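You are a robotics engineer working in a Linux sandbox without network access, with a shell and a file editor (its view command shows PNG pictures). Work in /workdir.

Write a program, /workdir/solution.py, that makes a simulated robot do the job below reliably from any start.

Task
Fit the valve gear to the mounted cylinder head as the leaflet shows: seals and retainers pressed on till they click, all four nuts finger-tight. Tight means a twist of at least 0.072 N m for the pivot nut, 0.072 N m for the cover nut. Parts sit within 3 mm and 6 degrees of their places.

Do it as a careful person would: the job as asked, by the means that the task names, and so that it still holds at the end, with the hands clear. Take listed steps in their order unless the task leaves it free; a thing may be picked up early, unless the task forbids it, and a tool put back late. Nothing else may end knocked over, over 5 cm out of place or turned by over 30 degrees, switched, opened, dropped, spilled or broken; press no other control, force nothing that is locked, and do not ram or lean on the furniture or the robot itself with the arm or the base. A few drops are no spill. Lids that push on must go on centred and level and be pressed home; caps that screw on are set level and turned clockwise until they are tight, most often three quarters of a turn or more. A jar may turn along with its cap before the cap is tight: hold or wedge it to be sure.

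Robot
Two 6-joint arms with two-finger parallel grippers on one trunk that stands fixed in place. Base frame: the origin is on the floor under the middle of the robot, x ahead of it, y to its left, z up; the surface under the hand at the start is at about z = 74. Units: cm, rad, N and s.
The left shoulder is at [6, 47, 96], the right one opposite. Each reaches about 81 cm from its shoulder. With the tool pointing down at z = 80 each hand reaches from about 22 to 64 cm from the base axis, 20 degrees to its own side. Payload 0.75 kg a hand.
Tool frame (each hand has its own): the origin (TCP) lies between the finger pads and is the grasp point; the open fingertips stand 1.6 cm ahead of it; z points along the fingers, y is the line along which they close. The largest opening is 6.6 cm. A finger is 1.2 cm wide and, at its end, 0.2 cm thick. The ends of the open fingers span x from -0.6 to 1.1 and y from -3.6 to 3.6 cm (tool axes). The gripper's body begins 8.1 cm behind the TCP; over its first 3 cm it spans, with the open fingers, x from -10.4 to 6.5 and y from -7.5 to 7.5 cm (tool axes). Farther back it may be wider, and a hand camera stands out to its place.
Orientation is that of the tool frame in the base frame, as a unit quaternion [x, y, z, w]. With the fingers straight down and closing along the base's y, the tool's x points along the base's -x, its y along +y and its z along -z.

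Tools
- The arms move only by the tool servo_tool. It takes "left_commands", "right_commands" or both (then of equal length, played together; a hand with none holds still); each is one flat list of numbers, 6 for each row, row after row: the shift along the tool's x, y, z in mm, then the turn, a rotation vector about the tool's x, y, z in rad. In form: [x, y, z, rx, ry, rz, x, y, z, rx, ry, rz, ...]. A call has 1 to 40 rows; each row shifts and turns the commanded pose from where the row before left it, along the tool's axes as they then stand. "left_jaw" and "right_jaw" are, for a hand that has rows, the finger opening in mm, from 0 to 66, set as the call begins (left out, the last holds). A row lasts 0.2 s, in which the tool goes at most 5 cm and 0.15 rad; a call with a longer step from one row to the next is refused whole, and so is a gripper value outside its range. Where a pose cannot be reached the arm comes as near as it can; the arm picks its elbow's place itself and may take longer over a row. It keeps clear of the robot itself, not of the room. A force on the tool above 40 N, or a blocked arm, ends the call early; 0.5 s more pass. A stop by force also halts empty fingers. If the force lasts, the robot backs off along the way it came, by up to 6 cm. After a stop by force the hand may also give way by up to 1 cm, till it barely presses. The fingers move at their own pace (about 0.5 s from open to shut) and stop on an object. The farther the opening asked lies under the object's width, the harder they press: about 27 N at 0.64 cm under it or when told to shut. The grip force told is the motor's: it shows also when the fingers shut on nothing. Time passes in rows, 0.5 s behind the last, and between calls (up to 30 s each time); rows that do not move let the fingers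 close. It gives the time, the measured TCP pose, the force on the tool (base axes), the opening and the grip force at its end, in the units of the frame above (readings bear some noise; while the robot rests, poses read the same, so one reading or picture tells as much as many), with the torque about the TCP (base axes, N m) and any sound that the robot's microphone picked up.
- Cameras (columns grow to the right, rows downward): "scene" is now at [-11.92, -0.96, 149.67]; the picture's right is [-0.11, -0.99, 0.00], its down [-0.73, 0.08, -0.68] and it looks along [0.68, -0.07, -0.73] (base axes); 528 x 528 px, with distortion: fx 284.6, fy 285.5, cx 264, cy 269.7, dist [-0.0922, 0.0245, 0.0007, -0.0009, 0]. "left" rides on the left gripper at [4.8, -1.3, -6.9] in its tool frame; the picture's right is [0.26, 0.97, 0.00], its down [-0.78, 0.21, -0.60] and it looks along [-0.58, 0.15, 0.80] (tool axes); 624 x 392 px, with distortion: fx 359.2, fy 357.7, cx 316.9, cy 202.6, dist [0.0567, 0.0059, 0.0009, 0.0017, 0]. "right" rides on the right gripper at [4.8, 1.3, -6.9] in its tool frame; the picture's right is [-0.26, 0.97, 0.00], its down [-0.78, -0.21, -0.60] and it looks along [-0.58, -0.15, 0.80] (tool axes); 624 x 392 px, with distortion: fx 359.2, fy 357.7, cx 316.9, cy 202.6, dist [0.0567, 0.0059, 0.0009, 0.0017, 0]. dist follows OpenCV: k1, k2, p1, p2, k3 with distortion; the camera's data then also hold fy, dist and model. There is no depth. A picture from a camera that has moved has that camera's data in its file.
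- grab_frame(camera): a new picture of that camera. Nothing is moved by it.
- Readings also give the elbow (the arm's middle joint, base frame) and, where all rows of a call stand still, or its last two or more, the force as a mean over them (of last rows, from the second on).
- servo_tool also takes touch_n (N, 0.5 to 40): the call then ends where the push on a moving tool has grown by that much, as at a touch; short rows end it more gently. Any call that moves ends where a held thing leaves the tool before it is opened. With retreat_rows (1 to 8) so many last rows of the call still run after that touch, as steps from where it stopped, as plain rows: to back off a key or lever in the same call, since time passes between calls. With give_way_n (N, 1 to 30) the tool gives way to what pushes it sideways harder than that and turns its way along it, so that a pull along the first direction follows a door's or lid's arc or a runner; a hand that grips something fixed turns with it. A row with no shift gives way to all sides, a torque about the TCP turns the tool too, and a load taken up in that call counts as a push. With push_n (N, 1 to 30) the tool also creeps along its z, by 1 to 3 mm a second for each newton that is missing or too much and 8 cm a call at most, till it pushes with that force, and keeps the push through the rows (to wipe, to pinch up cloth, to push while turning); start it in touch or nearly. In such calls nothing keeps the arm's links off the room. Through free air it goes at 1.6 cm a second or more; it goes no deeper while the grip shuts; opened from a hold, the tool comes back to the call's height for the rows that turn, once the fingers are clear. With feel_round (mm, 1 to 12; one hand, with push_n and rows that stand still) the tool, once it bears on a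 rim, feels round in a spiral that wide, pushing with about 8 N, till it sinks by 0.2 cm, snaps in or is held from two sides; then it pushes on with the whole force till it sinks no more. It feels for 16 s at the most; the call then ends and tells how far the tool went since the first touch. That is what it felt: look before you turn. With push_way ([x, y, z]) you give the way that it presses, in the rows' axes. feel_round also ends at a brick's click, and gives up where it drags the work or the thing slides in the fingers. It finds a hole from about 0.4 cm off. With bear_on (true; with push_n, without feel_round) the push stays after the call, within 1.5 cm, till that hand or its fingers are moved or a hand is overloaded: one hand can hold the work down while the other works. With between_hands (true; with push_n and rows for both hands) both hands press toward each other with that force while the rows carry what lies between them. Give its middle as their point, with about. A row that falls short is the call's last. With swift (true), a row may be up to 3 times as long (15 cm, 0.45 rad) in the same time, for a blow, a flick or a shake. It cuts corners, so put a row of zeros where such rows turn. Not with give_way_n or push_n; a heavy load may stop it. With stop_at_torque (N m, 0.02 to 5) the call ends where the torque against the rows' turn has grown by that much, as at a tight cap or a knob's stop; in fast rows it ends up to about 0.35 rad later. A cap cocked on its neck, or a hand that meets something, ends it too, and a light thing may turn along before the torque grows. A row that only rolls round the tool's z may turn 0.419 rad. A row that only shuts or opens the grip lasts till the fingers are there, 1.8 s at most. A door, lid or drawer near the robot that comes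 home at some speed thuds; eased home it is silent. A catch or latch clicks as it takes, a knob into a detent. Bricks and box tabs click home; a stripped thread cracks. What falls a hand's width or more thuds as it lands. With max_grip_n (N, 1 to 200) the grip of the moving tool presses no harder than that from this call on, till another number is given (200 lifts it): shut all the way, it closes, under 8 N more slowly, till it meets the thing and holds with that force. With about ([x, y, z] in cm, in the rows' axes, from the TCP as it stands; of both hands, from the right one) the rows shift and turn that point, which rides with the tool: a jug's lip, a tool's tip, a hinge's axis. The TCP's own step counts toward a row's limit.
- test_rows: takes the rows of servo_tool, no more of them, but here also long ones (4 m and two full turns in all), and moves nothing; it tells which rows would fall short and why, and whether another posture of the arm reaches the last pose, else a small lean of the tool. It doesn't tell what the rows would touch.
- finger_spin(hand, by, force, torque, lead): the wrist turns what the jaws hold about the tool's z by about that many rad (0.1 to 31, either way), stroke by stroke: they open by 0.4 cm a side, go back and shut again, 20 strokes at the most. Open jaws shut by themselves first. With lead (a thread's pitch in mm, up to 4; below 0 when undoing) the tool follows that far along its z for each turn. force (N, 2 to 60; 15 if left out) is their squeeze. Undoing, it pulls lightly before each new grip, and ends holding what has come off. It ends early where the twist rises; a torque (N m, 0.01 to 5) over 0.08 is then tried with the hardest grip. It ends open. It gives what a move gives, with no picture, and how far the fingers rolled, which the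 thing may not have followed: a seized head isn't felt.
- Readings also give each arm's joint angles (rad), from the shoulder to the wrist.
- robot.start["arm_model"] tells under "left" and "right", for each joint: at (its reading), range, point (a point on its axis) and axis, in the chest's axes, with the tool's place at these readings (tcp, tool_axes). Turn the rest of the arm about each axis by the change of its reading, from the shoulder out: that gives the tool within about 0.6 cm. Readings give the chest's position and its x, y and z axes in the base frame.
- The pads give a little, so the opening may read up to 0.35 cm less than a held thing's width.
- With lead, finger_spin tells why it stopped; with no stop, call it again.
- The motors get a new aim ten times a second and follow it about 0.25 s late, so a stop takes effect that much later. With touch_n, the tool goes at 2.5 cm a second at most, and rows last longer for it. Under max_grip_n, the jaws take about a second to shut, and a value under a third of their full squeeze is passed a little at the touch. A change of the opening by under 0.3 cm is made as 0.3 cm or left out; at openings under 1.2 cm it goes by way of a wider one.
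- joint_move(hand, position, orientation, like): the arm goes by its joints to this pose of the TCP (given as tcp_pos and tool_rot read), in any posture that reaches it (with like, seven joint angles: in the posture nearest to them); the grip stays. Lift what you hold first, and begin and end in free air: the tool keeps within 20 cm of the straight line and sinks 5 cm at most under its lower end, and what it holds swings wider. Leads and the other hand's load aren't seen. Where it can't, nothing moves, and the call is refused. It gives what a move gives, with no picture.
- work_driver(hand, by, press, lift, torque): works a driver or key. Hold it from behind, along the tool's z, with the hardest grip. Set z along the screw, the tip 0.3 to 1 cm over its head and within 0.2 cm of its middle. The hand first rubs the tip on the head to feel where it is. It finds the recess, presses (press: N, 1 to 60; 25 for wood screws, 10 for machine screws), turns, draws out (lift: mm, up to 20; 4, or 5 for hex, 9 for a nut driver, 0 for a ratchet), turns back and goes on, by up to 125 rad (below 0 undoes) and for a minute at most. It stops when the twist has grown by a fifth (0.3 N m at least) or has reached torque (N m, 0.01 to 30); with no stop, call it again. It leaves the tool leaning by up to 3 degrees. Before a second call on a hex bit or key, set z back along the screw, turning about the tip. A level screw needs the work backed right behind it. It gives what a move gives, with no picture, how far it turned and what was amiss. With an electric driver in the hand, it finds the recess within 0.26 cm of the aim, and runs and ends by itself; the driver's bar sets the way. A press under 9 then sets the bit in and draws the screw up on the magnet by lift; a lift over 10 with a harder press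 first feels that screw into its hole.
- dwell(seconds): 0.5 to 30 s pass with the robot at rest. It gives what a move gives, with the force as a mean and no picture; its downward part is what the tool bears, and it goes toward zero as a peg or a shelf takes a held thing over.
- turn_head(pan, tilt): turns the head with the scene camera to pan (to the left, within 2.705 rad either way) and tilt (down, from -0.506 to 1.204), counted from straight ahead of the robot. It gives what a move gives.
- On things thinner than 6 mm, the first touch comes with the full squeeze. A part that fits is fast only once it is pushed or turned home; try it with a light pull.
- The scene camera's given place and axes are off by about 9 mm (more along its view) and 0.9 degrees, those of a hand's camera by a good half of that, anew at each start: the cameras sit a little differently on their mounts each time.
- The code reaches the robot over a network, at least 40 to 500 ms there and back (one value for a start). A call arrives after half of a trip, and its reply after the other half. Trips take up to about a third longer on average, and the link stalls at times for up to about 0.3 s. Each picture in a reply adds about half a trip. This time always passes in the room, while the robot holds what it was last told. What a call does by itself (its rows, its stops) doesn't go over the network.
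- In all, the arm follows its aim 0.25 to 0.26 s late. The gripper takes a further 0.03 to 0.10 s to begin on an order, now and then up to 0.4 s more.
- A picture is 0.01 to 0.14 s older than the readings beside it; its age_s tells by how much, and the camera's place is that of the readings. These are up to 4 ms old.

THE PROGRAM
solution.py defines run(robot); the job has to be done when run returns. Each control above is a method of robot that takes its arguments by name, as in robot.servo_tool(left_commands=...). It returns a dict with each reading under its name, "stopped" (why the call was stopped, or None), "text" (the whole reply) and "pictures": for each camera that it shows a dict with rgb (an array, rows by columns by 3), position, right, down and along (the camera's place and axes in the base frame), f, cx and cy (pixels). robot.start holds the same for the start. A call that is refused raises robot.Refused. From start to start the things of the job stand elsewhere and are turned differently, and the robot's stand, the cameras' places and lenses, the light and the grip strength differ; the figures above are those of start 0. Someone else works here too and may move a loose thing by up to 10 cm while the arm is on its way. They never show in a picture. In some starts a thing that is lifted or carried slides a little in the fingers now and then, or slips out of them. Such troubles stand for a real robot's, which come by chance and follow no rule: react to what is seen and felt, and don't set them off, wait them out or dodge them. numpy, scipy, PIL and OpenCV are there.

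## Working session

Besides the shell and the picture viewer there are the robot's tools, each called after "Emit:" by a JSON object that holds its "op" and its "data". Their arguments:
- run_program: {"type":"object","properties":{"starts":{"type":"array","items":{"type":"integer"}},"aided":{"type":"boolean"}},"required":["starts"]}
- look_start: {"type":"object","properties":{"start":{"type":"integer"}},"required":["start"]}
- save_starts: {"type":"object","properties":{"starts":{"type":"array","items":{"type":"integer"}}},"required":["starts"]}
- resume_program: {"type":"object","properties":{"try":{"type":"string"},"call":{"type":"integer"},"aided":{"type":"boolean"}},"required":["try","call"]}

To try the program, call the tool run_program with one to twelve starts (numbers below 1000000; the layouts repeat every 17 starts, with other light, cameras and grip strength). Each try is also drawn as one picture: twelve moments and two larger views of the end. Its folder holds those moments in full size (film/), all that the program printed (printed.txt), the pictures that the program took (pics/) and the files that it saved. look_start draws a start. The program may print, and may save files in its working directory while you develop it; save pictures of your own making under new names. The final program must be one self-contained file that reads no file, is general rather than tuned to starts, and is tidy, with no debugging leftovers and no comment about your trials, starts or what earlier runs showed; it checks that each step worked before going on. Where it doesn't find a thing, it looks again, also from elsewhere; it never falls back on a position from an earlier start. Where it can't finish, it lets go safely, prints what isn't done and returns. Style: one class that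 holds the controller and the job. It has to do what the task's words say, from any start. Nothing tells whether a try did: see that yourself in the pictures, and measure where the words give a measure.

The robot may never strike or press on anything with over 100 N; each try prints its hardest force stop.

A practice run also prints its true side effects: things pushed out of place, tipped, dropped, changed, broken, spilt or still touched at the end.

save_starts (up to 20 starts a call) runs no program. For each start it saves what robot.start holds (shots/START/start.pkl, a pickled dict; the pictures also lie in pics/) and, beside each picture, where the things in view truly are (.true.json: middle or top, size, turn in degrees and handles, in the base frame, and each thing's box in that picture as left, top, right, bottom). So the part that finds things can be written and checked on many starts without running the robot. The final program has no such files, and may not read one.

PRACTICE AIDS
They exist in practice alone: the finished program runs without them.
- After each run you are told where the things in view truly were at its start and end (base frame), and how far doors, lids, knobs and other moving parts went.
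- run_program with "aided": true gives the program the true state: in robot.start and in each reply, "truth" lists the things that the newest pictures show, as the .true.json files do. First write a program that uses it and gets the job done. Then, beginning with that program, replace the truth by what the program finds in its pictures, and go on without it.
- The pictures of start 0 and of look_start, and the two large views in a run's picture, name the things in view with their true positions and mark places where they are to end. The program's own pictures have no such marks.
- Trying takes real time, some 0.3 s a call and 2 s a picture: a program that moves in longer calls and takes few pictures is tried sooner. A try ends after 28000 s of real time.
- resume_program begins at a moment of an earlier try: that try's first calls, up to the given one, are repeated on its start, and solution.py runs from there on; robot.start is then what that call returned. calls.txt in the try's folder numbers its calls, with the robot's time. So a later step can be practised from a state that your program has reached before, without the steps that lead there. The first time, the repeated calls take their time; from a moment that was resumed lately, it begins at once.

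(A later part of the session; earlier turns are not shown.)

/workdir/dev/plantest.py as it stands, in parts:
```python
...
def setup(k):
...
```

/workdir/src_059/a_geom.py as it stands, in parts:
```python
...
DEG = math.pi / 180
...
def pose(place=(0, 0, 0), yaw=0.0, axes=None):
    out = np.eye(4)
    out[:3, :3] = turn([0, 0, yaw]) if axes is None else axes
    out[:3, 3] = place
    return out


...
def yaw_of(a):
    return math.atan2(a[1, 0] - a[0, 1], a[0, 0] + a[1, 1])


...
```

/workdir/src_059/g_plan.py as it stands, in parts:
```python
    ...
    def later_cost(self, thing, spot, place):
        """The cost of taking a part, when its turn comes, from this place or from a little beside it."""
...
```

View /tmp/m.png

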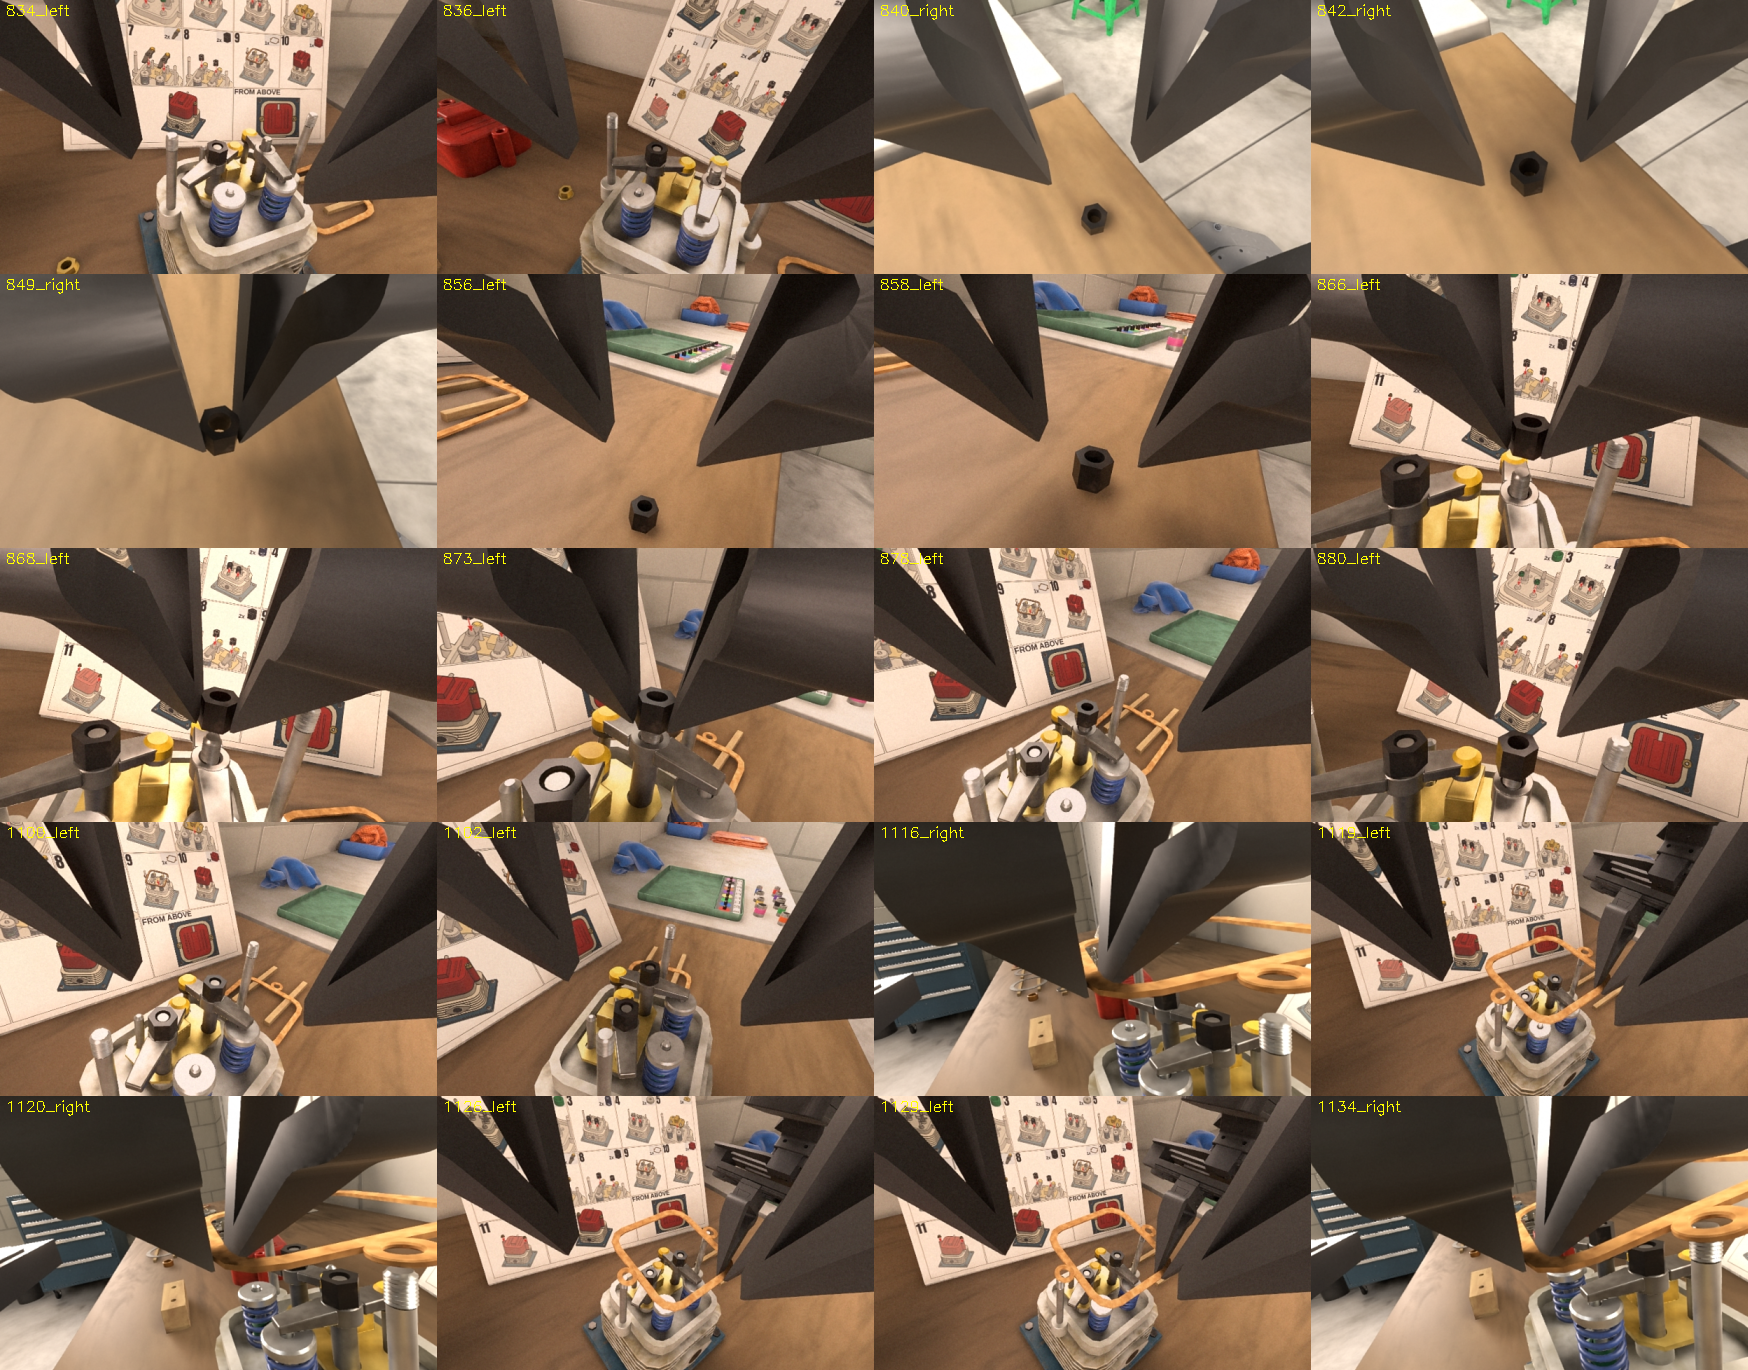

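```bash
cd /workdir && grep -h "TROUBLE" runs/055*/log.txt | cut -d' ' -f4- | sort | uniq -c | sort -rn | head -12; for r in $(ls -d runs/0[345]*); do s=${r##*start}; l=$((s%17)); if [ $l = 1 -o $l = 8 ] && [ -f $r/log.txt ] && grep -q "SHOVE" $r/log.txt; then echo "== $r L$l"; grep -h "SHOVE\|  after\|PLAN rocker\|PASS ON" $r/log.txt | cut -c1-130; fi; done | tail -70
cat > /tmp/s1.py <<'E'
import os; os.environ['OMP_NUM_THREADS']='1'
__name__='x'
exec(open('/workdir/dev/plantest.py').read())
k=int(sys.argv[1]); J=setup(k); spot=J.seats[10]
r=max([t for t in J.things if t.name=='rocker'],key=lambda t:t.pose[0,3])
print('leaflet',J.things[-1].pose[:2,3],yaw_of(J.things[-1].pose)/DEG)
x,y,yaw={1:(60.3,22.2,-41),8:(62.2,6.5,89)}[k]
for dx,dy in((0,0),(0,1),(0,2),(1,0),(-1,0)):
    t0=time.time(); print(dx,dy,J.later_cost(r,spot,pose([x+dx,y+dy,74],(yaw+90)*DEG)),time.time()-t0)
E
python3 /tmp/s1.py 1 > /tmp/o1 & python3 /tmp/s1.py 8 > /tmp/o8; wait; cat /tmp/o1 /tmp/o8
```

```text
     11 no hand can take the plate
      4 the gasket lies otherwise than it seemed from afar
      4 the fingers keep missing the pivot nut
      3 the gasket does not go on
      3 a pose is out of reach
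      2 the rocker is no longer where it was
      2 the fingers missed the gasket
      2 the cover nut lies otherwise than it seemed from afar
      2 the cover has left the fingers
      1 the seal is no longer where it was
      1 the plate is no longer where it was
      1 the plate has left the fingers
556 #156 SHOVE rocker [59.52 -1.79] [ 1.87 -1.88  0.  ] right rod 48.89 False
607 #170   after TRUE [ 9.2 -3.4  0. ] yaw 73 tilt 0 expected [10.68 -4.89]
607 #170 SHOVE rocker [59.59 -1.78] [ 1.87 -1.88  0.  ] right rod 47.49 False
657 #185   after TRUE [10.7 -4.5  0. ] yaw 85 tilt 0 expected [10.65 -4.93]
682 #192 PLAN rocker [61.06 -2.8 ] right t35 B skew c9.4 at[-2.5  0. ] h85>-75 STAGE [ 39.57 -15.01]
714 #204 PLAN rocker [ 31.63 -13.29] left t25 A c2.8 at[0. 0.] h-37>0 
== runs/050_start110 L8
206 #53 SHOVE rocker [59.1  -1.36] [ 1.59 -3.83  0.  ] right rod 55.0 False
== runs/050_start93 L8
257 #63 SHOVE rocker [59.24 -1.3 ] [ 1.58 -3.84  0.  ] right rod 55.0 False
== runs/051_start93 L8
258 #63 SHOVE rocker [59.24 -1.3 ] [ 2.93 -2.94  0.  ] right rod 60.0 False
341 #90   after TRUE [11.5 -5.   0. ] yaw 86 tilt 0 expected [11.43 -5.47]
== runs/052_start110 L8
207 #53 SHOVE rocker [59.1  -1.36] [ 1.59 -3.83  0.  ] right rod 65.0 False
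312 #84   after TRUE [10.7 -4.1  0. ] yaw 88 tilt 0 expected [10.1  -6.48]
372 #101 PLAN rocker [60.84 -2.07] right t40 A skew c10.2 at[-2.5  0. ] h87>-75 STAGE [ 39.56 -14.87]
392 #104 PLAN rocker [60.87 -2.02] right t35 A skew c11.0 at[-2.5  0. ] h87>-75 STAGE [ 39.57 -14.86]
413 #115 PLAN rocker [ 31.42 -13.14] left t20 A c2.8 at[0. 0.] h-36>0 
== runs/053_start120 L1
662 #313 SHOVE rocker [61.61 20.56] [-1.01  2.45  0.  ] left rod 20.0 True
737 #338   after TRUE [10.4  0.   0. ] yaw 57 tilt 0 expected [11.06 -1.07]
737 #338 SHOVE rocker [60.92 21.65] [0.01 4.15 0.  ] left rod 19.83 True
809 #356   after TRUE [9.5 2.  0. ] yaw 46 tilt 0 expected [10.37  0.01]
809 #356 SHOVE rocker [59.97 23.7 ] [1.59 3.83 0.  ] left rod 19.9 True
862 #372   after TRUE [9.5 3.7 0. ] yaw 46 tilt 0 expected [9.46 2.05]
862 #372 SHOVE rocker [59.99 25.25] [1.02 2.45 0.  ] left rod 19.69 True
927 #393   after TRUE [9.7 4.4 0. ] yaw 42 tilt 0 expected [9.49 3.77]
== runs/053_start127 L8
685 #333 SHOVE rocker [59.22 -1.23] [ 2.93 -2.94  0.  ] right rod 60.0 False
722 #337 SHOVE rocker [59.22 -1.23] [ 2.93 -2.94  0.  ] right rod 65.0 True
755 #340 SHOVE rocker [59.22 -1.23] [ 2.93 -2.94  0.  ] right rod 60.0 False
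786 #343 SHOVE rocker [59.22 -1.23] [ 1.58 -3.84  0.  ] right rod 70.0 False
888 #375   after TRUE [ 9.  -3.1  0. ] yaw 71 tilt 0 expected [10.17 -5.75]
888 #375 SHOVE rocker [59.28 -1.3 ] [ 2.93 -2.94  0.  ] right rod 66.35 False
941 #392   after TRUE [11.6 -5.2  0. ] yaw 83 tilt 0 expected [11.54 -5.48]
941 #392 SHOVE rocker [61.79 -3.43] [-2.45 -1.01  0.  ] right rod 67.07 False
987 #408   after TRUE [ 9.6 -5.6  0. ] yaw 71 tilt 0 expected [ 9.36 -5.89]
987 #408 SHOVE rocker [59.91 -3.84] [1.02 2.45 0.  ] right rod 69.23 False
1041 #423   after TRUE [10.2 -3.9  0. ] yaw 72 tilt 0 expected [10.4  -3.78]
1572 #660 PLAN rocker [60.49 -2.26] right t40 A c8.4 at[-1.8  0. ] h72>-45 STAGE [35.04 -4.97]
1619 #679 PLAN rocker [ 31.48 -13.09] left t25 A c2.8 at[0. 0.] h-36>0 
== runs/054_start137 L1
600 #300 SHOVE rocker inf [61.57 20.57] [0.   2.15 0.  ] left rod 20.0 False
676 #322   after TRUE [11. -1.  0.] yaw 64 tilt 0 expected [11.14  0.5 ]
676 #322 SHOVE rocker inf [61.39 20.63] [0.   4.15 0.  ] left rod 17.97 False
757 #343   after TRUE [10.1  0.5  0. ] yaw 49 tilt 0 expected [10.92  2.5 ]
757 #343 SHOVE rocker inf [60.52 22.22] [1.59 3.83 0.  ] left rod 19.91 False
810 #360   after TRUE [9.9 1.8 0. ] yaw 35 tilt 0 expected [11.28  3.8 ]
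810 #360 SHOVE rocker inf [60.29 23.38] [0.   4.15 0.  ] left rod 16.98 False
881 #381   after TRUE [9.7 4.8 0. ] yaw 41 tilt 0 expected [9.84 5.24]
881 #381 SHOVE rocker inf [60.1  26.51] [0.   4.15 0.  ] left rod 19.69 False
944 #399   after TRUE [8.9 7.6 0. ] yaw 61 tilt 0 expected [9.57 8.39]
944 #400 PASS ON rod 0.1
1110 #469 PLAN rocker [59.46 29.3 ] left t15 B c1.1 at[0. 0.] h-120>180 
1147 #491 PLAN rocker [43.49 11.75] left t0 B c2.1 at[0. 0.] h150>0 
1776 #812 SHOVE gasket 8.36 [54.34  3.98] [0.  2.5 0. ] right fingers 30.0 True
1830 #822   after TRUE [  3.8 -16.3   0.5] yaw 1 tilt 4 expected [  3.8  -17.68]
== runs/054_start144 L8
689 #296 SHOVE rocker inf [59.38 -1.32] [ 1.58 -3.84  0.  ] right rod 70.0 False
808 #328   after TRUE [10.9 -5.   0. ] yaw 80 tilt 0 expected [10.55 -6.34]
808 #328 SHOVE rocker 8.01 [61.15 -3.22] [-0.01 -2.15  0.  ] right rod 62.61 False
875 #342   after TRUE [11.2 -5.4  0. ] yaw 68 tilt 0 expected [10.94 -6.47]
875 #342 SHOVE rocker 9.02 [61.36 -3.59] [-0.01 -2.15  0.  ] right rod 68.87 False
927 #359   after TRUE [11.2 -5.5  0. ] yaw 64 tilt 0 expected [11.03 -6.87]
927 #360 PASS ON rod 2.02
1130 #451 PLAN rocker [61.44 -3.64] right t40 B c5.6 at[0. 0.] h63>-45 STAGE [35.01 -5.  ]
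1173 #468 PLAN rocker [35.01 -5.  ] left t20 B c0.8 at[0. 0.] h-45>0 
1239 #500 PLAN rocker [ 31.45 -13.14] right t30 A c3.6 at[0. 0.] h-36>0 
1282 #520 PLAN rocker [ 32.08 -12.15] right t25 B c2.7 at[0. 0.] h-49>0 
leaflet [76.84 13.92] 5.938067930813658
0 0 inf 0.5738859176635742
0 1 inf 0.5356462001800537
0 2 6.889503043570598 3.1618504524230957
1 0 inf 0.31311774253845215
-1 0 inf 0.6217596530914307
leaflet [79.76  4.99] 7.346391428443021
0 0 inf 0.20700764656066895
0 1 inf 0.16679859161376953
0 2 inf 0.17132568359375
1 0 inf 0.09900355339050293
-1 0 inf 0.16946864128112793
```

```bash
cd /workdir/runs && for r in 059_start171 059_start178; do echo == $r; awk '{d=$2-p; p=$2; if(d>14) printf "%s:%d(+%d) ",$1,$2,d}' $r/calls.txt; echo; ls $r/pics/*.png | sed 's/.*pics\///;s/.png//' | sort -n | awk -F_ '$1>230 && $1<600{printf "%s%s ",$1,substr($2,1,1)}'; echo; done
```

```text
== 059_start171
272:590(+36) 304:694(+30) 333:781(+31) 399:912(+17) 403:940(+17) 406:959(+17) 409:980(+17) 412:1001(+17) 415:1020(+16) 418:1038(+16) 421:1057(+16) 425:1084(+16) 428:1107(+18) 431:1125(+17) 434:1152(+18) 437:1178(+17) 440:1198(+18) 443:1219(+18) 446:1240(+18) 449:1267(+17) 454:1294(+18) 459:1327(+17) 462:1354(+18) 
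232l 241l 243l 248l 252l 264r 266r 274r 281l 283l 291l 293l 297l 301l 308l 311l 313l 320l 322r 323l 332l 334l 336l 338l 340l 343l 344l 347l 350r 351l 355r 356l 361r 362l 374l 376l 379l 387l 390r 391l 395r 396l 401r 402l 414l 416l 418l 430l 432l 436l 441l 443l 448l 451l 454l 458l 461l 464l 468l 472l 475l 479l 482l 485l 489l 492l 495l 499l 502l 504l 507l 510l 513l 
== 059_start178
262:659(+16) 300:769(+36) 328:881(+35) 343:940(+20) 357:990(+19) 371:1059(+34) 386:1140(+38) 425:1288(+36) 476:1448(+34) 515:1555(+33) 
241l 243l 248l 250l 254l 258l 271r 273r 281r 283r 287r 291r 304r 306r 316r 318r 324r 328r 330r 338r 342r 345r 347r 355r 357l 358r 367r 369r 372r 376r 378l 379r 388r 392r 394l 395r 403r 405r 408l 409r 418l 422r 424l 425r 434r 438r 440l 441r 450l 452l 453r 456r 460l 461r 470l 471r 479l 481l 490l 492r 493l 505l 507l 508l 512l 515r 516l 523r 524l 532l 534l 541l 544r 545l 549r 550l 557r 558l 568r 572l 574l 581l 584r 585l 590r 591l 598r 599l 
```

```bash
cd /workdir; ls; wc -l src/*.py; cat src/g_plan.py
```

```text
dev
pics
runs
shots
solution.py
src
src_047
src_053
src_055
src_059
start0
   193 src/a_geom.py
   210 src/b_view.py
   260 src/c_parts.py
    87 src/d_arm.py
   288 src/e_drive.py
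   245 src/f_see.py
   549 src/g_plan.py
   494 src/h_act.py
   363 src/i_find.py
   190 src/j_job.py
  2879 total

    # ----------------------------------------------------------------------- planning

    def clearance(self, tool, opening, skip=None, load=None, limit=1.5):
        """How far the hand, and a (shape, pose in the hand) that it carries, keep from the things, table and trunk."""
        gap = min(limit, apply(tool, self.shell)[:, 2].min() - TABLE - 0.6, trunk_gap(tool, opening))
        hand = fingers_form(round(min(opening, 6.6), 1), True)
        for form, place in [(hand, tool)] + ([(load[0], tool @ load[1])] if load else []):
            back, middle = inv(place), apply(place, form.centre)
            low = apply(place, form.corners)[:, 2].min()
            for thing in self.things:
                if thing is not skip and norm(middle_of(thing) - middle) < form.radius + thing.form.radius + limit:
                    cloud = self.clouds[thing.name]
                    cloud = cloud[cloud @ thing.pose[2, :3] > low - thing.pose[2, 3] - limit - 1]
                    gap = gap_to(form, apply(back @ thing.pose, cloud), gap)
        return gap

    def room(self, arm, tool, opening, limit=1.5):
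        """The clearance of a hand with what it now holds."""
        held = arm.holds
        if not held:
            return self.clearance(tool, opening, limit=limit)
        low = apply(tool @ held.place, held.thing.form.corners)[:, 2].min() - TABLE
        return min(self.clearance(tool, arm.opening, held.thing, (held.thing.form, held.place), limit), low + 0.5)

    def gap_between(self, arm, q, other_q=None):
        """How far an arm in this posture keeps from the other one, loads included."""
        sets = []
        for each, joints in ((arm, q), (self.partner(arm), self.partner(arm).q if other_q is None else other_q)):
            tool, points, _ = forward(each.links, joints + each.error[:6], True)
            loads = [[*apply(tool @ held.place, held.thing.form.centre), held.thing.form.radius] for held in [each.holds] if held]
            sets.append(np.vstack([balls_round(tool, points[2], points[3]), *loads]))
        mine, its = sets[0][:, None], sets[1]
        return (np.linalg.norm((mine - its)[..., :3], axis=2) - (mine + its)[..., 3]).min()

    def strain(self, arm, *tools):
        """How ill a pose, and those that follow it in one motion, suit the arm; infinite out of reach."""
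        worst, last = 0.0, None
        for tool in tools:
            q = self.joints_for(arm, tool)
            if (q is None or q[2] < 0.42 or q[4] < 0.2 or abs(q[5]) > 2.98
                    or (last is not None and np.abs(q - last).max() > 1.6)
                    or (tool[0, 3] < 36 and trunk_gap(forward(arm.links, q), 3) < -0.3)):
                return math.inf
            cost = (3 * (max(0.8 - q[2], 0) / 0.4) ** 2 + max(0.55 - q[4], 0) * 3 + max(abs(q[5]) - 2.8, 0) * 5
                    + 0.3 * abs(q[3]))
            worst, last = max(worst, cost if last is None else 0.6 * cost), q
        return worst

    @staticmethod
    def holds_of(thing, higher=0.0):
        """The ways to hold a part: the tool's pose in its frame, and the pose, maybe askew, in which it is taken."""
        name, holds = thing.name, []
        tilts = np.arange(0, 76 if name == "rod" else 51, 2.5 if name == "plate" else 5) * DEG
        for (x, y, z, heading, width, cost), tilt, over in itertools.product(grips_of(name), tilts, (0, 1)):
            dip = 0.56 * math.sin(tilt)
            z = min(z, dip - 0.3) if name == "gasket" else max(z + higher, dip + (0.2 if name == "cover nut" else 0.1))
            slant = abs(tilt - 30 * DEG) if over else tilt + 30 * DEG
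            deeper = pose(0.9 * math.sin(tilt) * (name == "rod" and not has_toppled(thing)) * UP)
            for skew in np.array([0, -15, 15, -30, 30] if x and name in ("plate", "cover") else [0]) * DEG:
                holds.append(Record(place=hand_pose([x, y, z], heading, tilt, over) @ deeper, width=width,
                                    take=hand_pose([x, y, z], heading + skew, tilt, over) @ deeper,
                                    kind=(x, y, heading, over, round(tilt / (20 * DEG))),
                                    span=width / math.cos(skew) + 2.2 * abs(math.tan(skew)), slant=(slant / (30 * DEG)) ** 2,
                                    cost=cost + tilt + 4 * max(tilt - 35 * DEG, 0) + 7 * abs(skew)))
        return holds

    @staticmethod
    def turns_of(place, period):
        """The poses in which a thing of this symmetry looks as it does at the place."""
        step = period or 10 * DEG
        return [place @ pose(yaw=step * k) for k in range(round(2 * math.pi / step))]

    @staticmethod
    def dip_of(tool, opening):
        """By how much a pose has to be raised to keep the fingertips off the table."""
        return max(TABLE + 0.04 - apply(tool, fingers_form(round(opening, 1)).corners)[:, 2].min(), 0.0)

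    @staticmethod
    def rise_of(thing):
        """How far a thing has to be lifted to come free."""
        if thing.seat:
            return max(TABLE + thing.seat.entry + 1.0 - thing.pose[2, 3], 1.8)
        return 4.0 if thing.base else 1.8

    def stand_off(self, arm, tool, skip):
        """A pose behind and above a grasp from which the camera sees the thing, or None."""
        above = shifted(tool, 1.2 * UP)
        for back, up in ((5, 2), (4, 4), (6, 0.5), (2, 6), (3, 1.5), (1.5, 3.5)):
            place = shifted(tool, up * UP - back * tool[:3, 2])
            _, down, along = apply(inv(place @ arm.mount), apply(tool, [0, 0, 1.6]))
            if (abs(down) < 0.44 * along and self.strain(arm, tool, place) < math.inf
                    and all(self.clearance(blend(above, place, share), 2.5 + share, skip) > 0.4 for share in (1, 0.5))):
                return place
        return None

    def reach_cost(self, arm, thing, place, grip, width, least=0.14):
        """The cost of taking or leaving a thing at this place, with the tool at the pose grip in its frame."""
        dip = self.dip_of(place @ grip, width)
        tool, things, gap = shifted(place @ grip, dip * UP), self.things, 1.5
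        for up in (0, 1.2):
            gap = self.clearance(shifted(tool, up * UP), width + 0.9, thing, limit=gap)
            if gap < least or dip > (0.8 if thing.name == "gasket" else 0.4):
                return math.inf
        self.things = [Record(**{**vars(thing), "pose": place})]
        own = self.clearance(tool, width + 0.7, limit=0.3)
        self.things = things
        if own < least - 0.02 or self.stand_off(arm, tool, thing) is None:
            return math.inf
        return 1.5 * max(1.2 - gap, 0) ** 2 + 3 * (0.3 - own) + 12 * dip

    def depth_for(self, place, grip, width, spot, thing=None):
        """How low the hand can take a part toward its seat, and the hand's least clearance on the way."""
        lowest, least, z, step = math.inf, 0.6, spot.entry + 1, 0.6
        while step > 0.1 and lowest > spot.leave:
            gap = self.clearance(shifted(place, (z - spot.place[2, 3]) * UP) @ grip, width + 0.4, thing, limit=0.6)
            if gap >= 0.14:
                lowest, least = z, min(least, gap)
            elif lowest == math.inf:
                break
            else:
                step /= 2
            z = max(lowest - step, spot.leave)
        return lowest, least

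    def seat_cost(self, hold, place, spot, thing):
        lowest, least = self.depth_for(place, hold.place, hold.width, spot, thing)
        if lowest > max(min(spot.entry - 1.2, spot.gates[-1] - 0.4), spot.leave + 0.01):
            return math.inf
        for share in np.arange(1, 0, -0.125) if "nut" in spot.name else ():
            turned = place @ pose(UP * (spot.leave - spot.place[2, 3]), -share * FIRST_TURN) @ hold.place
            least = min(least, self.clearance(turned, hold.width + (0.8 if share == 1 else 0.2), thing, limit=0.6))
        return 0.6 * (lowest - spot.leave) + 2 * (0.6 - least) if least >= 0.14 else math.inf

    def choices(self, arm, grip, places, moves=(), rise=0.0):
        """Rows of (strain, pose), best first, for the places that the arm reaches, also after moves or a rise."""
        tools = np.array([move @ grip for move in (np.eye(4), *moves)])
        rows = [(self.strain(arm, *(place @ tools), *[shifted(place @ grip, rise * UP)] * bool(rise)), place) for place in places]
        return sorted([row for row in rows if row[0] < math.inf], key=lambda row: row[0])

    @staticmethod
    def cheapest(rows, extra):
        """The row of (cost, choice) that is best once a further, slowly reckoned cost is added."""
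        best = (math.inf, None)
        for cost, choice in rows:
            if cost >= best[0] - 0.05:
                break
            best = min(best, (cost + extra(choice), choice), key=lambda row: row[0])
        return best

    @staticmethod
    def ranked(ways, rough, exact, count):
        """The best rows of (exact cost, way); a way's rough cost is no higher and quick to reckon."""
        rows = []
        for way in sorted(ways, key=rough):
            if rough(way) == math.inf or (len(rows) >= count and rough(way) > rows[count - 1][0]):
                break
            rows = sorted(rows + [(exact(way), way)], key=lambda row: row[0])
        return [row for row in rows[:count] if row[0] < math.inf]

    def ways_for(self, thing, higher=0.0):
        """For each arm and hold, the poses of the thing in which the arm reaches it."""
        starts = self.turns_of(thing.pose, PERIOD[thing.name])
        if has_toppled(thing):
            starts += [start @ pose(2 * thing.form.centre, axes=turn([math.pi, 0, 0])) for start in starts]
        ways = [Record(arm=arm, hold=hold, take=None, taking=self.choices(arm, hold.take, starts, rise=self.rise_of(thing)))
                for arm in self.arms for hold in self.holds_of(thing, higher)]
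        for way in ways:
            way.hold.cost += 1.5 * self.shunned[way.arm.name, way.hold.kind]
            way.rough_take = way.taking[0][0] + way.hold.cost if way.taking else math.inf
        return ways

    def take_cost(self, thing, way):
        way.take = way.take or self.cheapest(
            way.taking, lambda at: self.reach_cost(way.arm, thing, at, way.hold.take, way.hold.span))
        return way.take[0] + way.hold.cost

    def takers(self, thing, ways, count):
        return self.ranked(ways, lambda way: way.rough_take, lambda way: self.take_cost(thing, way), count)

    def blindness(self, arm, name, hold):
        """A cost for a hold in which the camera badly sees a rod's foot, the gasket's ears or another part's bore."""
        if name == "rocker" and abs(math.sin(hold.kind[2])) > 0.1:
            return math.inf
        if name not in ("gasket", "rod"):
            return hold.slant * (0.1 if name in ("cover", "pivot nut", "cover nut") else 0.6)
        view = Record(**{**vars(arm.view), "pose": hold.place @ arm.mount, "held": [(fingers_form(0.6), inv(arm.mount))]})
        if name == "rod":
            return 0.5 * max(4 - sees(view, np.outer(np.arange(8), UP), margin=0.05).sum(), 0)
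        points = self.forms["gasket"].points[::6]
        beside = np.abs(apply(inv(hold.place), points[sees(view, points, margin=0.2)])[:, 1])
        return 2.0 * (not sees(view, EARS, margin=0.2).any()) + 4.0 * (np.sum(beside > 3) < 4)

    def plan_carry(self, thing, spot):
        """How to take a thing on toward its seat: straight there, or first to a better place or stance."""
        if has_toppled(thing) and thing.name != "rod":
            return self.plan_righting(thing)
        ways = self.ways_for(thing)
        if not self.takers(thing, ways, 1):
            return None
        turns = [pose(UP, -share * FIRST_TURN) for share in (0.5, 1) if "nut" in thing.name]
        for way in ways:
            way.fit, way.fitting = None, self.seatings(way.arm, way.hold.place, spot, turns)
            way.blind = self.blindness(way.arm, thing.name, way.hold)
            way.rough_fit = way.fitting[0][0] + way.blind if way.fitting else math.inf

        def fit_cost(way):
            way.fit = way.fit or self.cheapest(way.fitting, lambda at: self.seat_cost(way.hold, at, spot, thing))
            return way.fit[0] + way.blind

        plan = None
        for cost, way in self.ranked(ways, lambda w: w.rough_take + w.rough_fit,
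                                     lambda w: self.take_cost(thing, w) + fit_cost(w), 1):
            plan = Record(cost=cost, arm=way.arm, hold=way.hold, start=way.take[1], end=way.fit[1], final=True)
        if plan and (plan.cost < 4.5 or thing.name == "gasket"):
            return plan
        sides = [[way for way in ways if way.arm is arm] for arm in self.arms]
        takers = [row for side in sides for row in self.takers(thing, side, 10)]
        fitters = [row for side in sides * bool(takers)
                   for row in self.ranked(side, lambda w: w.rough_fit + w.hold.cost, lambda w: fit_cost(w) + w.hold.cost, 7)]
        return self.plan_stop(thing, takers, fitters, plan) if fitters else plan

    def plan_stop(self, thing, takers, fitters, plan):
        """Improves on a plan, if it can, by setting the thing down where a better hold can take it over."""
        rows = []
        for turns in self.free_poses(thing):
            legs = [sorted([(cost + strain, (way, at)) for cost, way in ways
                            for strain, at in self.choices(way.arm, way.hold.place, turns)[:3]], key=lambda leg: leg[0])
                    for ways in (takers, fitters)]
            if all(legs):
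                rows.append((legs[0][0][0] + legs[1][0][0] + 2.5, legs))
        for rough, legs in sorted(rows, key=lambda row: row[0])[:80]:
            if plan and rough > plan.cost - 0.3:
                break
            best = [self.cheapest(side[:6], lambda leg: self.reach_cost(leg[0].arm, thing, leg[1], leg[0].hold.place,
                                                                        leg[0].hold.width)) for side in legs]
            cost = best[0][0] + best[1][0] + 2.5
            if cost < (plan.cost if plan else math.inf):
                way, end = best[0][1]
                plan = Record(cost=cost, arm=way.arm, hold=way.hold, start=way.take[1], end=end, final=False)
        return plan

    def footprints(self, thing):
        """Points on the bench that other things stand on or over."""
        points = np.vstack([apply(other.pose, self.clouds[other.name][::5]) for other in self.things if other is not thing])
        return points * [1, 1, 0] + (TABLE + 0.1) * UP

    def free_places(self, thing, count):
        """The roomiest places of the bench for a thing, not far from the middle of the arms' reach."""
        taken, rows, chosen = self.footprints(thing), [], []
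< truncated lines 274-332 >
...DED else 1)
        return math.acos(np.clip(-top[2], -1, 1)), unit(np.cross(-UP, top))

    def plan_release(self, arm, thing, grip, width, places):
        """The cost and the tool's pose for letting a part go low over the bench, as upright as the hand can hold it."""
        (slant, axis), rows = self.slant_in_hand(thing, grip), []
        for tilt in np.unique(np.minimum(np.arange(30, 66, 5) * DEG, slant)):
            tool = pose(axes=tool_axes(0, 0, 0) @ turn(-axis * tilt))
            part = apply(tool @ inv(grip), thing.form.corners)
            low = min(part[:, 2].min(), apply(tool, fingers_form(round(width + 1.2, 1)).corners)[:, 2].min(),
                      apply(tool, self.shell)[:, 2].min() - 1.0) - 0.15
            tool, fall = shifted(tool, [*-part.mean(0)[:2], -low]), part[:, 2].min() - low
            for place, yaw in itertools.product(places * bool(fall < 1.3), np.arange(0, 360, 20) * DEG):
                at = pose(place, yaw) @ tool
                cost = self.strain(arm, at, shifted(at, -2.5 * at[:3, 2]), shifted(at, 2 * UP))
                cost += 0.3 * max(self.head.pose[0, 3] - 13 - place[0], 0)
                rows.append((cost + ((slant - tilt) / (30 * DEG)) ** 2 + 0.5 * fall, at))

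        def crowding(at):
            gap = self.clearance(at, width + 1.2, thing, (thing.form, inv(grip)), 0.5)
            return 0.0 if gap >= 0.5 else math.inf

        return self.cheapest(sorted(rows, key=lambda row: row[0]), crowding)

    def later_cost(self, thing, spot, place):
        """The cost of taking a part, when its turn comes, from this place or from a little beside it."""
        things, earlier, worst = self.things, self.seats[:self.seats.index(spot)], 0.0
        gone = {other.name for other in earlier} - {spot.name}
        self.things = [other for other in things if other is not thing and (other.seat or other.name not in gone)]
        self.things += [self.new_thing(other.name, self.head.pose @ other.place) for other in earlier if not other.part]
        for way in (level(bearing((self.head.pose - place)[:2, 3])), level(0)):
            plan = worst < math.inf and self.plan_carry(self.new_thing(thing.name, shifted(place, 0.5 * way)), spot)
            worst = max(worst, plan.cost if plan else math.inf)
        self.things = things
        return worst

    def seatings(self, arm, grip, spot, turns=()):
        """Rows of (strain, pose), best first, in which an arm can bring a part to its seat with this grip."""
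        ends = self.turns_of(self.head.pose @ spot.place, spot.period)
        return self.choices(arm, grip, ends, turns, spot.entry + 0.8 - spot.place[2, 3])

    def pushers(self):
        """What can push a part: shut fingers, a rod in the hand, or one that is first taken from the stand."""
        out, foot = [], pose(0.25 * UP)
        for arm in self.arms:
            if arm.holds:
                load = (arm.holds.thing.form, arm.holds.place)
                out.append(Record(arm=arm, grip=foot @ inv(arm.holds.place), load=load, rod=None, cost=0.0))
            else:
                out += [Record(arm=arm, grip=hand_pose((0.2 + 0.56 * math.sin(tilt)) * UP, 0, tilt, over), load=None,
                               rod=None, cost=tilt + 0.5 * (1 - over))
                        for tilt in np.arange(0, 51, 10) * DEG for over in (0, 1)]
        spot = next(spot for spot in self.seats if spot.name == "rod")
        for rod in [rod for rod in self.loose("rod") if rod.base and not any(arm.holds for arm in self.arms)]:
            for cost, way in self.takers(rod, self.ways_for(rod, 0.7), 44):
                cost += 0.5 * self.blindness(way.arm, "rod", way.hold)
                cost += 2 * (not self.seatings(way.arm, way.hold.place, spot))
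                out.append(Record(arm=way.arm, grip=foot @ way.hold.place, load=(rod.form, inv(way.hold.place)),
                                  rod=rod, cost=cost + 2, hold=way.hold, start=way.take[1]))
        return out

    def plan_push(self, thing, pushers, way, length):
        """The cost and the means for pushing a part so far along this way."""
        middle = middle_of(thing) * [1, 1, 0] + TABLE * UP
        points = apply(thing.pose, self.clouds[thing.name]) - middle
        rear, rows = middle + way * (points @ way)[np.abs(points @ np.cross(way, UP)) < 0.6].min(), []
        for pusher in pushers:
            lead = 1.05 if pusher.load else 1.4
            shift = (length + lead - 0.4) * way
            for place in self.turns_of(pose(rear - lead * way), 10 * DEG):
                tool = place @ pusher.grip
                cost = self.strain(pusher.arm, tool, shifted(tool, shift), shifted(tool, 3.5 * UP))
                rows.append((pusher.cost + cost, Record(**vars(pusher), place=place, shift=shift)))

        def crowding(push):
            gap = 1.0
            for share, up in ((0, 0), (1, 0), (0.5, 0), (0, 2)):
                tool = shifted(push.place @ push.grip, share * push.shift + up * UP)
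                gap = self.clearance(tool, 0.6 if push.load else 0, thing if share else push.rod, push.load, gap)
                if gap < 0.3:
                    return math.inf
            return (5 + 20 * self.shunned[push.arm.name, "push"]) * (1 - gap) ** 2

        return self.cheapest(sorted(rows, key=lambda row: row[0]), crowding)

    def plan_shove(self, thing, spot, present):
        """The next push on a short free way to a place where taking the part costs less than at present, or None."""
        others = np.vstack([apply(other.pose, self.clouds[other.name]) for other in self.things if other is not thing])
        pushers, front = self.pushers(), self.head.pose[0, 3] - 23 + thing.form.radius

        def gap(shift):
            return gap_to(thing.form, apply(inv(shifted(thing.pose, shift)), others), 0.6)

        def is_free(shift):
            return gap(shift) > gap(0 * UP) - 0.1 and middle_of(thing)[0] + shift[0] > front

        ways = [level(yaw_of(self.head.pose) + k * math.pi / 8) for k in range(16)]
        rows = [(self.plan_push(thing, pushers, way, 1.5)[0], way) for way in ways if is_free(1.5 * way)]
        best = (present + 1, None)
        for distance in np.arange(1.5, 16, 1.5):
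            rows = sorted([row for row in rows if is_free(distance * row[1])], key=lambda row: row[0])
            for effort, way in rows:
                if effort + distance + 2 < best[0]:
                    cost = distance + self.later_cost(thing, spot, shifted(thing.pose, distance * way))
                    if effort + cost < best[0]:
                        effort, push = self.plan_push(thing, pushers, way, min(distance, 3.5))
                        self.note("  shove option", distance, round(bearing(way) / DEG), effort, cost - distance)
                        best = min(best, (effort + cost, push), key=lambda row: row[0])
        return best[1]

    def plan_straighten(self, spot):
        """The arm, and the tool's pose in the head's frame, for closing the fingers on a seated rocker's valve arm."""
        rows = []
        for arm, heading, tilt, over in itertools.product(self.arms, np.arange(-30, 31, 15), np.arange(0, 51, 5) * DEG, (0, 1)):
            grip = spot.place @ hand_pose([-2.4, 0, 0.2 + 0.56 * math.sin(tilt)], heading * DEG, tilt, over)
            tool = self.head.pose @ grip
            rows.append((self.strain(arm, tool, shifted(tool, 2.5 * UP)) + tilt + 3 * abs(heading) * DEG, (arm, grip)))

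        def crowding(choice):
            room = min(self.clearance(self.head.pose @ choice[1], opening, spot.part, limit=0.3) for opening in (0.9, 2.4))
            return 6 * (0.3 - room) if room > 0.1 else math.inf

        _, choice = self.cheapest(sorted(rows, key=lambda row: row[0]), crowding)
        if choice is None:
            raise Trouble("no hand can straighten the rocker")
        return choice

    def plan_press(self, spot):
        """The arm and the tool's axes for pressing a part home; a way that was tried before counts as worse."""
        rows = []
        for arm, heading, tilt, over in itertools.product(self.arms, np.arange(0, 360, 15), np.arange(0, 41, 5), (0, 1)):
            axes = tool_axes(heading * DEG, tilt * DEG, over)
            tools = [pressing_pose(spot, self.head.pose, axes, z) for z in (spot.place[2, 3], spot.entry + 1.2)]
            turning = norm(step_between(self.tool(arm), tools[0])[3:])
            cost = self.strain(arm, *tools) + 2 * tilt * DEG + 0.2 * turning + 0.5 * arm.parked
            rows.append((cost + 0.6 * self.shunned[arm.name, heading // 60], (arm, heading, tools[0])))

        def crowding(choice):
            room = self.clearance(choice[2], PRESSED[spot.name][1] + 0.6, spot.part, limit=0.4)
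            return 6 * (0.4 - room) if room > 0.1 else math.inf

        _, choice = self.cheapest(sorted(rows, key=lambda row: row[0]), crowding)
        if choice is None:
            raise Trouble(f"no hand can press the {spot.name}")
        self.shunned[choice[0].name, choice[1] // 60] += 1
        self.note("PRESS", choice[0].name, choice[1], 180 - lean_of(choice[2]) / DEG)
        return choice[0], choice[2][:3, :3]

    def plan_strokes(self, spot, width):
        """The arm, the hand's tilt and the range of headings for turning a nut on its stud."""
        best = (math.inf, None)
        for arm, tilt, over in itertools.product(self.arms, np.arange(0, 51, 5) * DEG, (0, 1)):
            headings = bearing(self.head.pose[:3, 3] - arm.links.shoulder) + np.arange(120, -121, -10) * DEG
            tools = [stroke_pose(spot, self.head.pose, spot.place[2, 3], heading, tilt, over) for heading in headings]
            costs = np.array([max(self.strain(arm, shifted(tool, up * UP)) for up in (0, 1)) for tool in tools])
            if np.sum(costs < math.inf) < 7 or tilt + costs.min() > best[0]:
                continue
            for k in np.flatnonzero(costs < math.inf):
                room = self.clearance(tools[k], width + 0.9, spot.part, limit=0.5)
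                costs[k] += 8 * (0.5 - room) if room > 0 else math.inf
            for steps, extra in ((12, 0.0), (6, 1.0)):
                for k in range(len(headings) - steps):
                    cost = costs[k:k + steps + 1].max() + extra + tilt + 0.5 * over
                    if cost < best[0] and self.line(arm, tools[k:k + steps + 1], tools[k]):
                        best = (cost, Record(arm=arm, tilt=tilt, over=over, middle=headings[k + steps // 2],
                                             swing=steps * 10 * DEG))
        if best[1] is None:
            raise Trouble(f"no hand can turn the {spot.name}")
        return best[1]

    def plan_watch(self, arm, goal):
        """The other arm's posture from which its camera best shows what the working hand's leaves in doubt, or None."""
        held, other, tool = arm.holds, self.partner(arm), self.tool(arm)
        form, place, low = held.thing.form, tool @ held.place, self.joints_near(arm, goal)
        marks, others = apply(place, self.marks_of(arm)), [(thing.form, thing.pose) for thing in self.things]

        def told(eye, hands):
            view = Record(**{**vars(arm.view), "pose": eye, "held": [(hand, inv(eye) @ at) for hand, at in hands]})
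            edge = outline(view, form, place, others)
            weights = edge.weights * min(0.6, 60 / (edge.weights.sum() + 1e-9))
            return self.weight_of(view, edge.jacobian.T @ (edge.jacobian * weights[:, None]), place)

        known = np.diag(np.repeat([0.3, 2 * DEG], 3) ** -2.0)
        known += 0.25 * told(tool @ arm.mount, [(fingers_form(0.6), tool)])
        rates, best = np.vstack([carried_to(mark, place[:3, 3])[:3] for mark in marks]), (math.inf, None)
        for mark, swerve, tilt, distance in itertools.product(marks, np.arange(-1.2, 1.3, 0.3), (-15, 0, 15, 30), (24, 30, 36, 43)):
            point = (mark + marks.mean(0)) / 2
            post = self.aim_at(other, point, distance, bearing(point - other.links.shoulder) + swerve, tilt * DEG, 0)
            q, strain = self.joints_for(other, post), self.strain(other, post)
            if strain < 3 and min(self.gap_between(other, q, at) for at in (arm.q, low)) > 4:
                info = known + told(post @ other.mount, [(fingers_form(6.6), post), (fingers_form(0.6, True), tool)])
                cost = math.sqrt(np.trace(rates @ np.linalg.solve(info, rates.T))) + 0.005 * strain
                if cost < best[0] and self.clearance(post, 6.6) >= 1.5:
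                    best = (cost, q)
        self.note("WATCH", math.sqrt(np.trace(rates @ np.linalg.solve(known, rates.T))), best[0])
        return best[1]

    def travel(self, arm, goal, opening=None):
        """Takes the hand to a pose through free air, over whatever stands between."""
        if not self.partner(arm).parked:
            self.park(self.partner(arm))
        end = None if goal is None else self.joints_near(arm, goal)
        if end is None:
            raise Trouble("a pose is out of reach")
        self.swing(arm, end, opening)

    def swing(self, arm, end, opening=None):
        held, width = arm.holds, max(arm.opening, opening or 0)

        def gap(q):
            return min(self.room(arm, self.tool(arm, q), width, 2.0), trunk_gap(forward(arm.links, q), width) + 0.5,
                       self.gap_between(arm, q))

        def raised(q, height):
            tool = self.tool(arm, q)
            rise = max(height - tool[2, 3], 0) / norm((tool[:3, 3] - arm.links.shoulder)[:2])
            return q - [0, min(rise, 0.5), 0, 0, -0.5 * min(rise, 0.5, arm.links.limits[4, 1] - 0.1 - q[4]), 0]

        far = norm(self.tool(arm, end)[:3, 3] - self.tool(arm)[:3, 3]) > 8 or np.abs(end - arm.q).max() > 0.5
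        hang = held.thing.form.radius if held else 0
        needs, best = (gap(arm.q), gap(end)), (-math.inf, None)
        for height in TABLE + np.array([9 + hang if far else 0, 13, 17, 21, 25, 30, 35]):
            path = [arm.q, raised(arm.q, height), raised(end, height), end]
            counts = [int(np.abs(b - a).max() / 0.03) + 1 for a, b in zip(path, path[1:])]
            samples = np.vstack([np.linspace(a, b, n + 1)[1:] for a, b, n in zip(path, path[1:], counts)])
            worst = math.inf
            for q in samples[np.random.default_rng(0).permutation(len(samples))]:
                need = min(1.5, *(0.7 * have + 12 * np.abs(q - at).max() for have, at in zip(needs, (arm.q, end))))
                worst = min(worst, gap(q) - need)
                if worst < min(best[0], 0):
                    break
            best = max(best, (worst, samples), key=lambda row: row[0])
            if worst >= 0:
                break
        if not arm.synced and needs[0] > 1.9:
            self.sync(arm)
        self.glide(arm, best[1], 4.0 if far else 2.0, opening=opening)

    def park(self, arm):
        self.swing(arm, self.joints_for(arm, pose([27, 44 * arm.side, 108], axes=tool_axes(0, 0, 0))))
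        arm.parked = True
```

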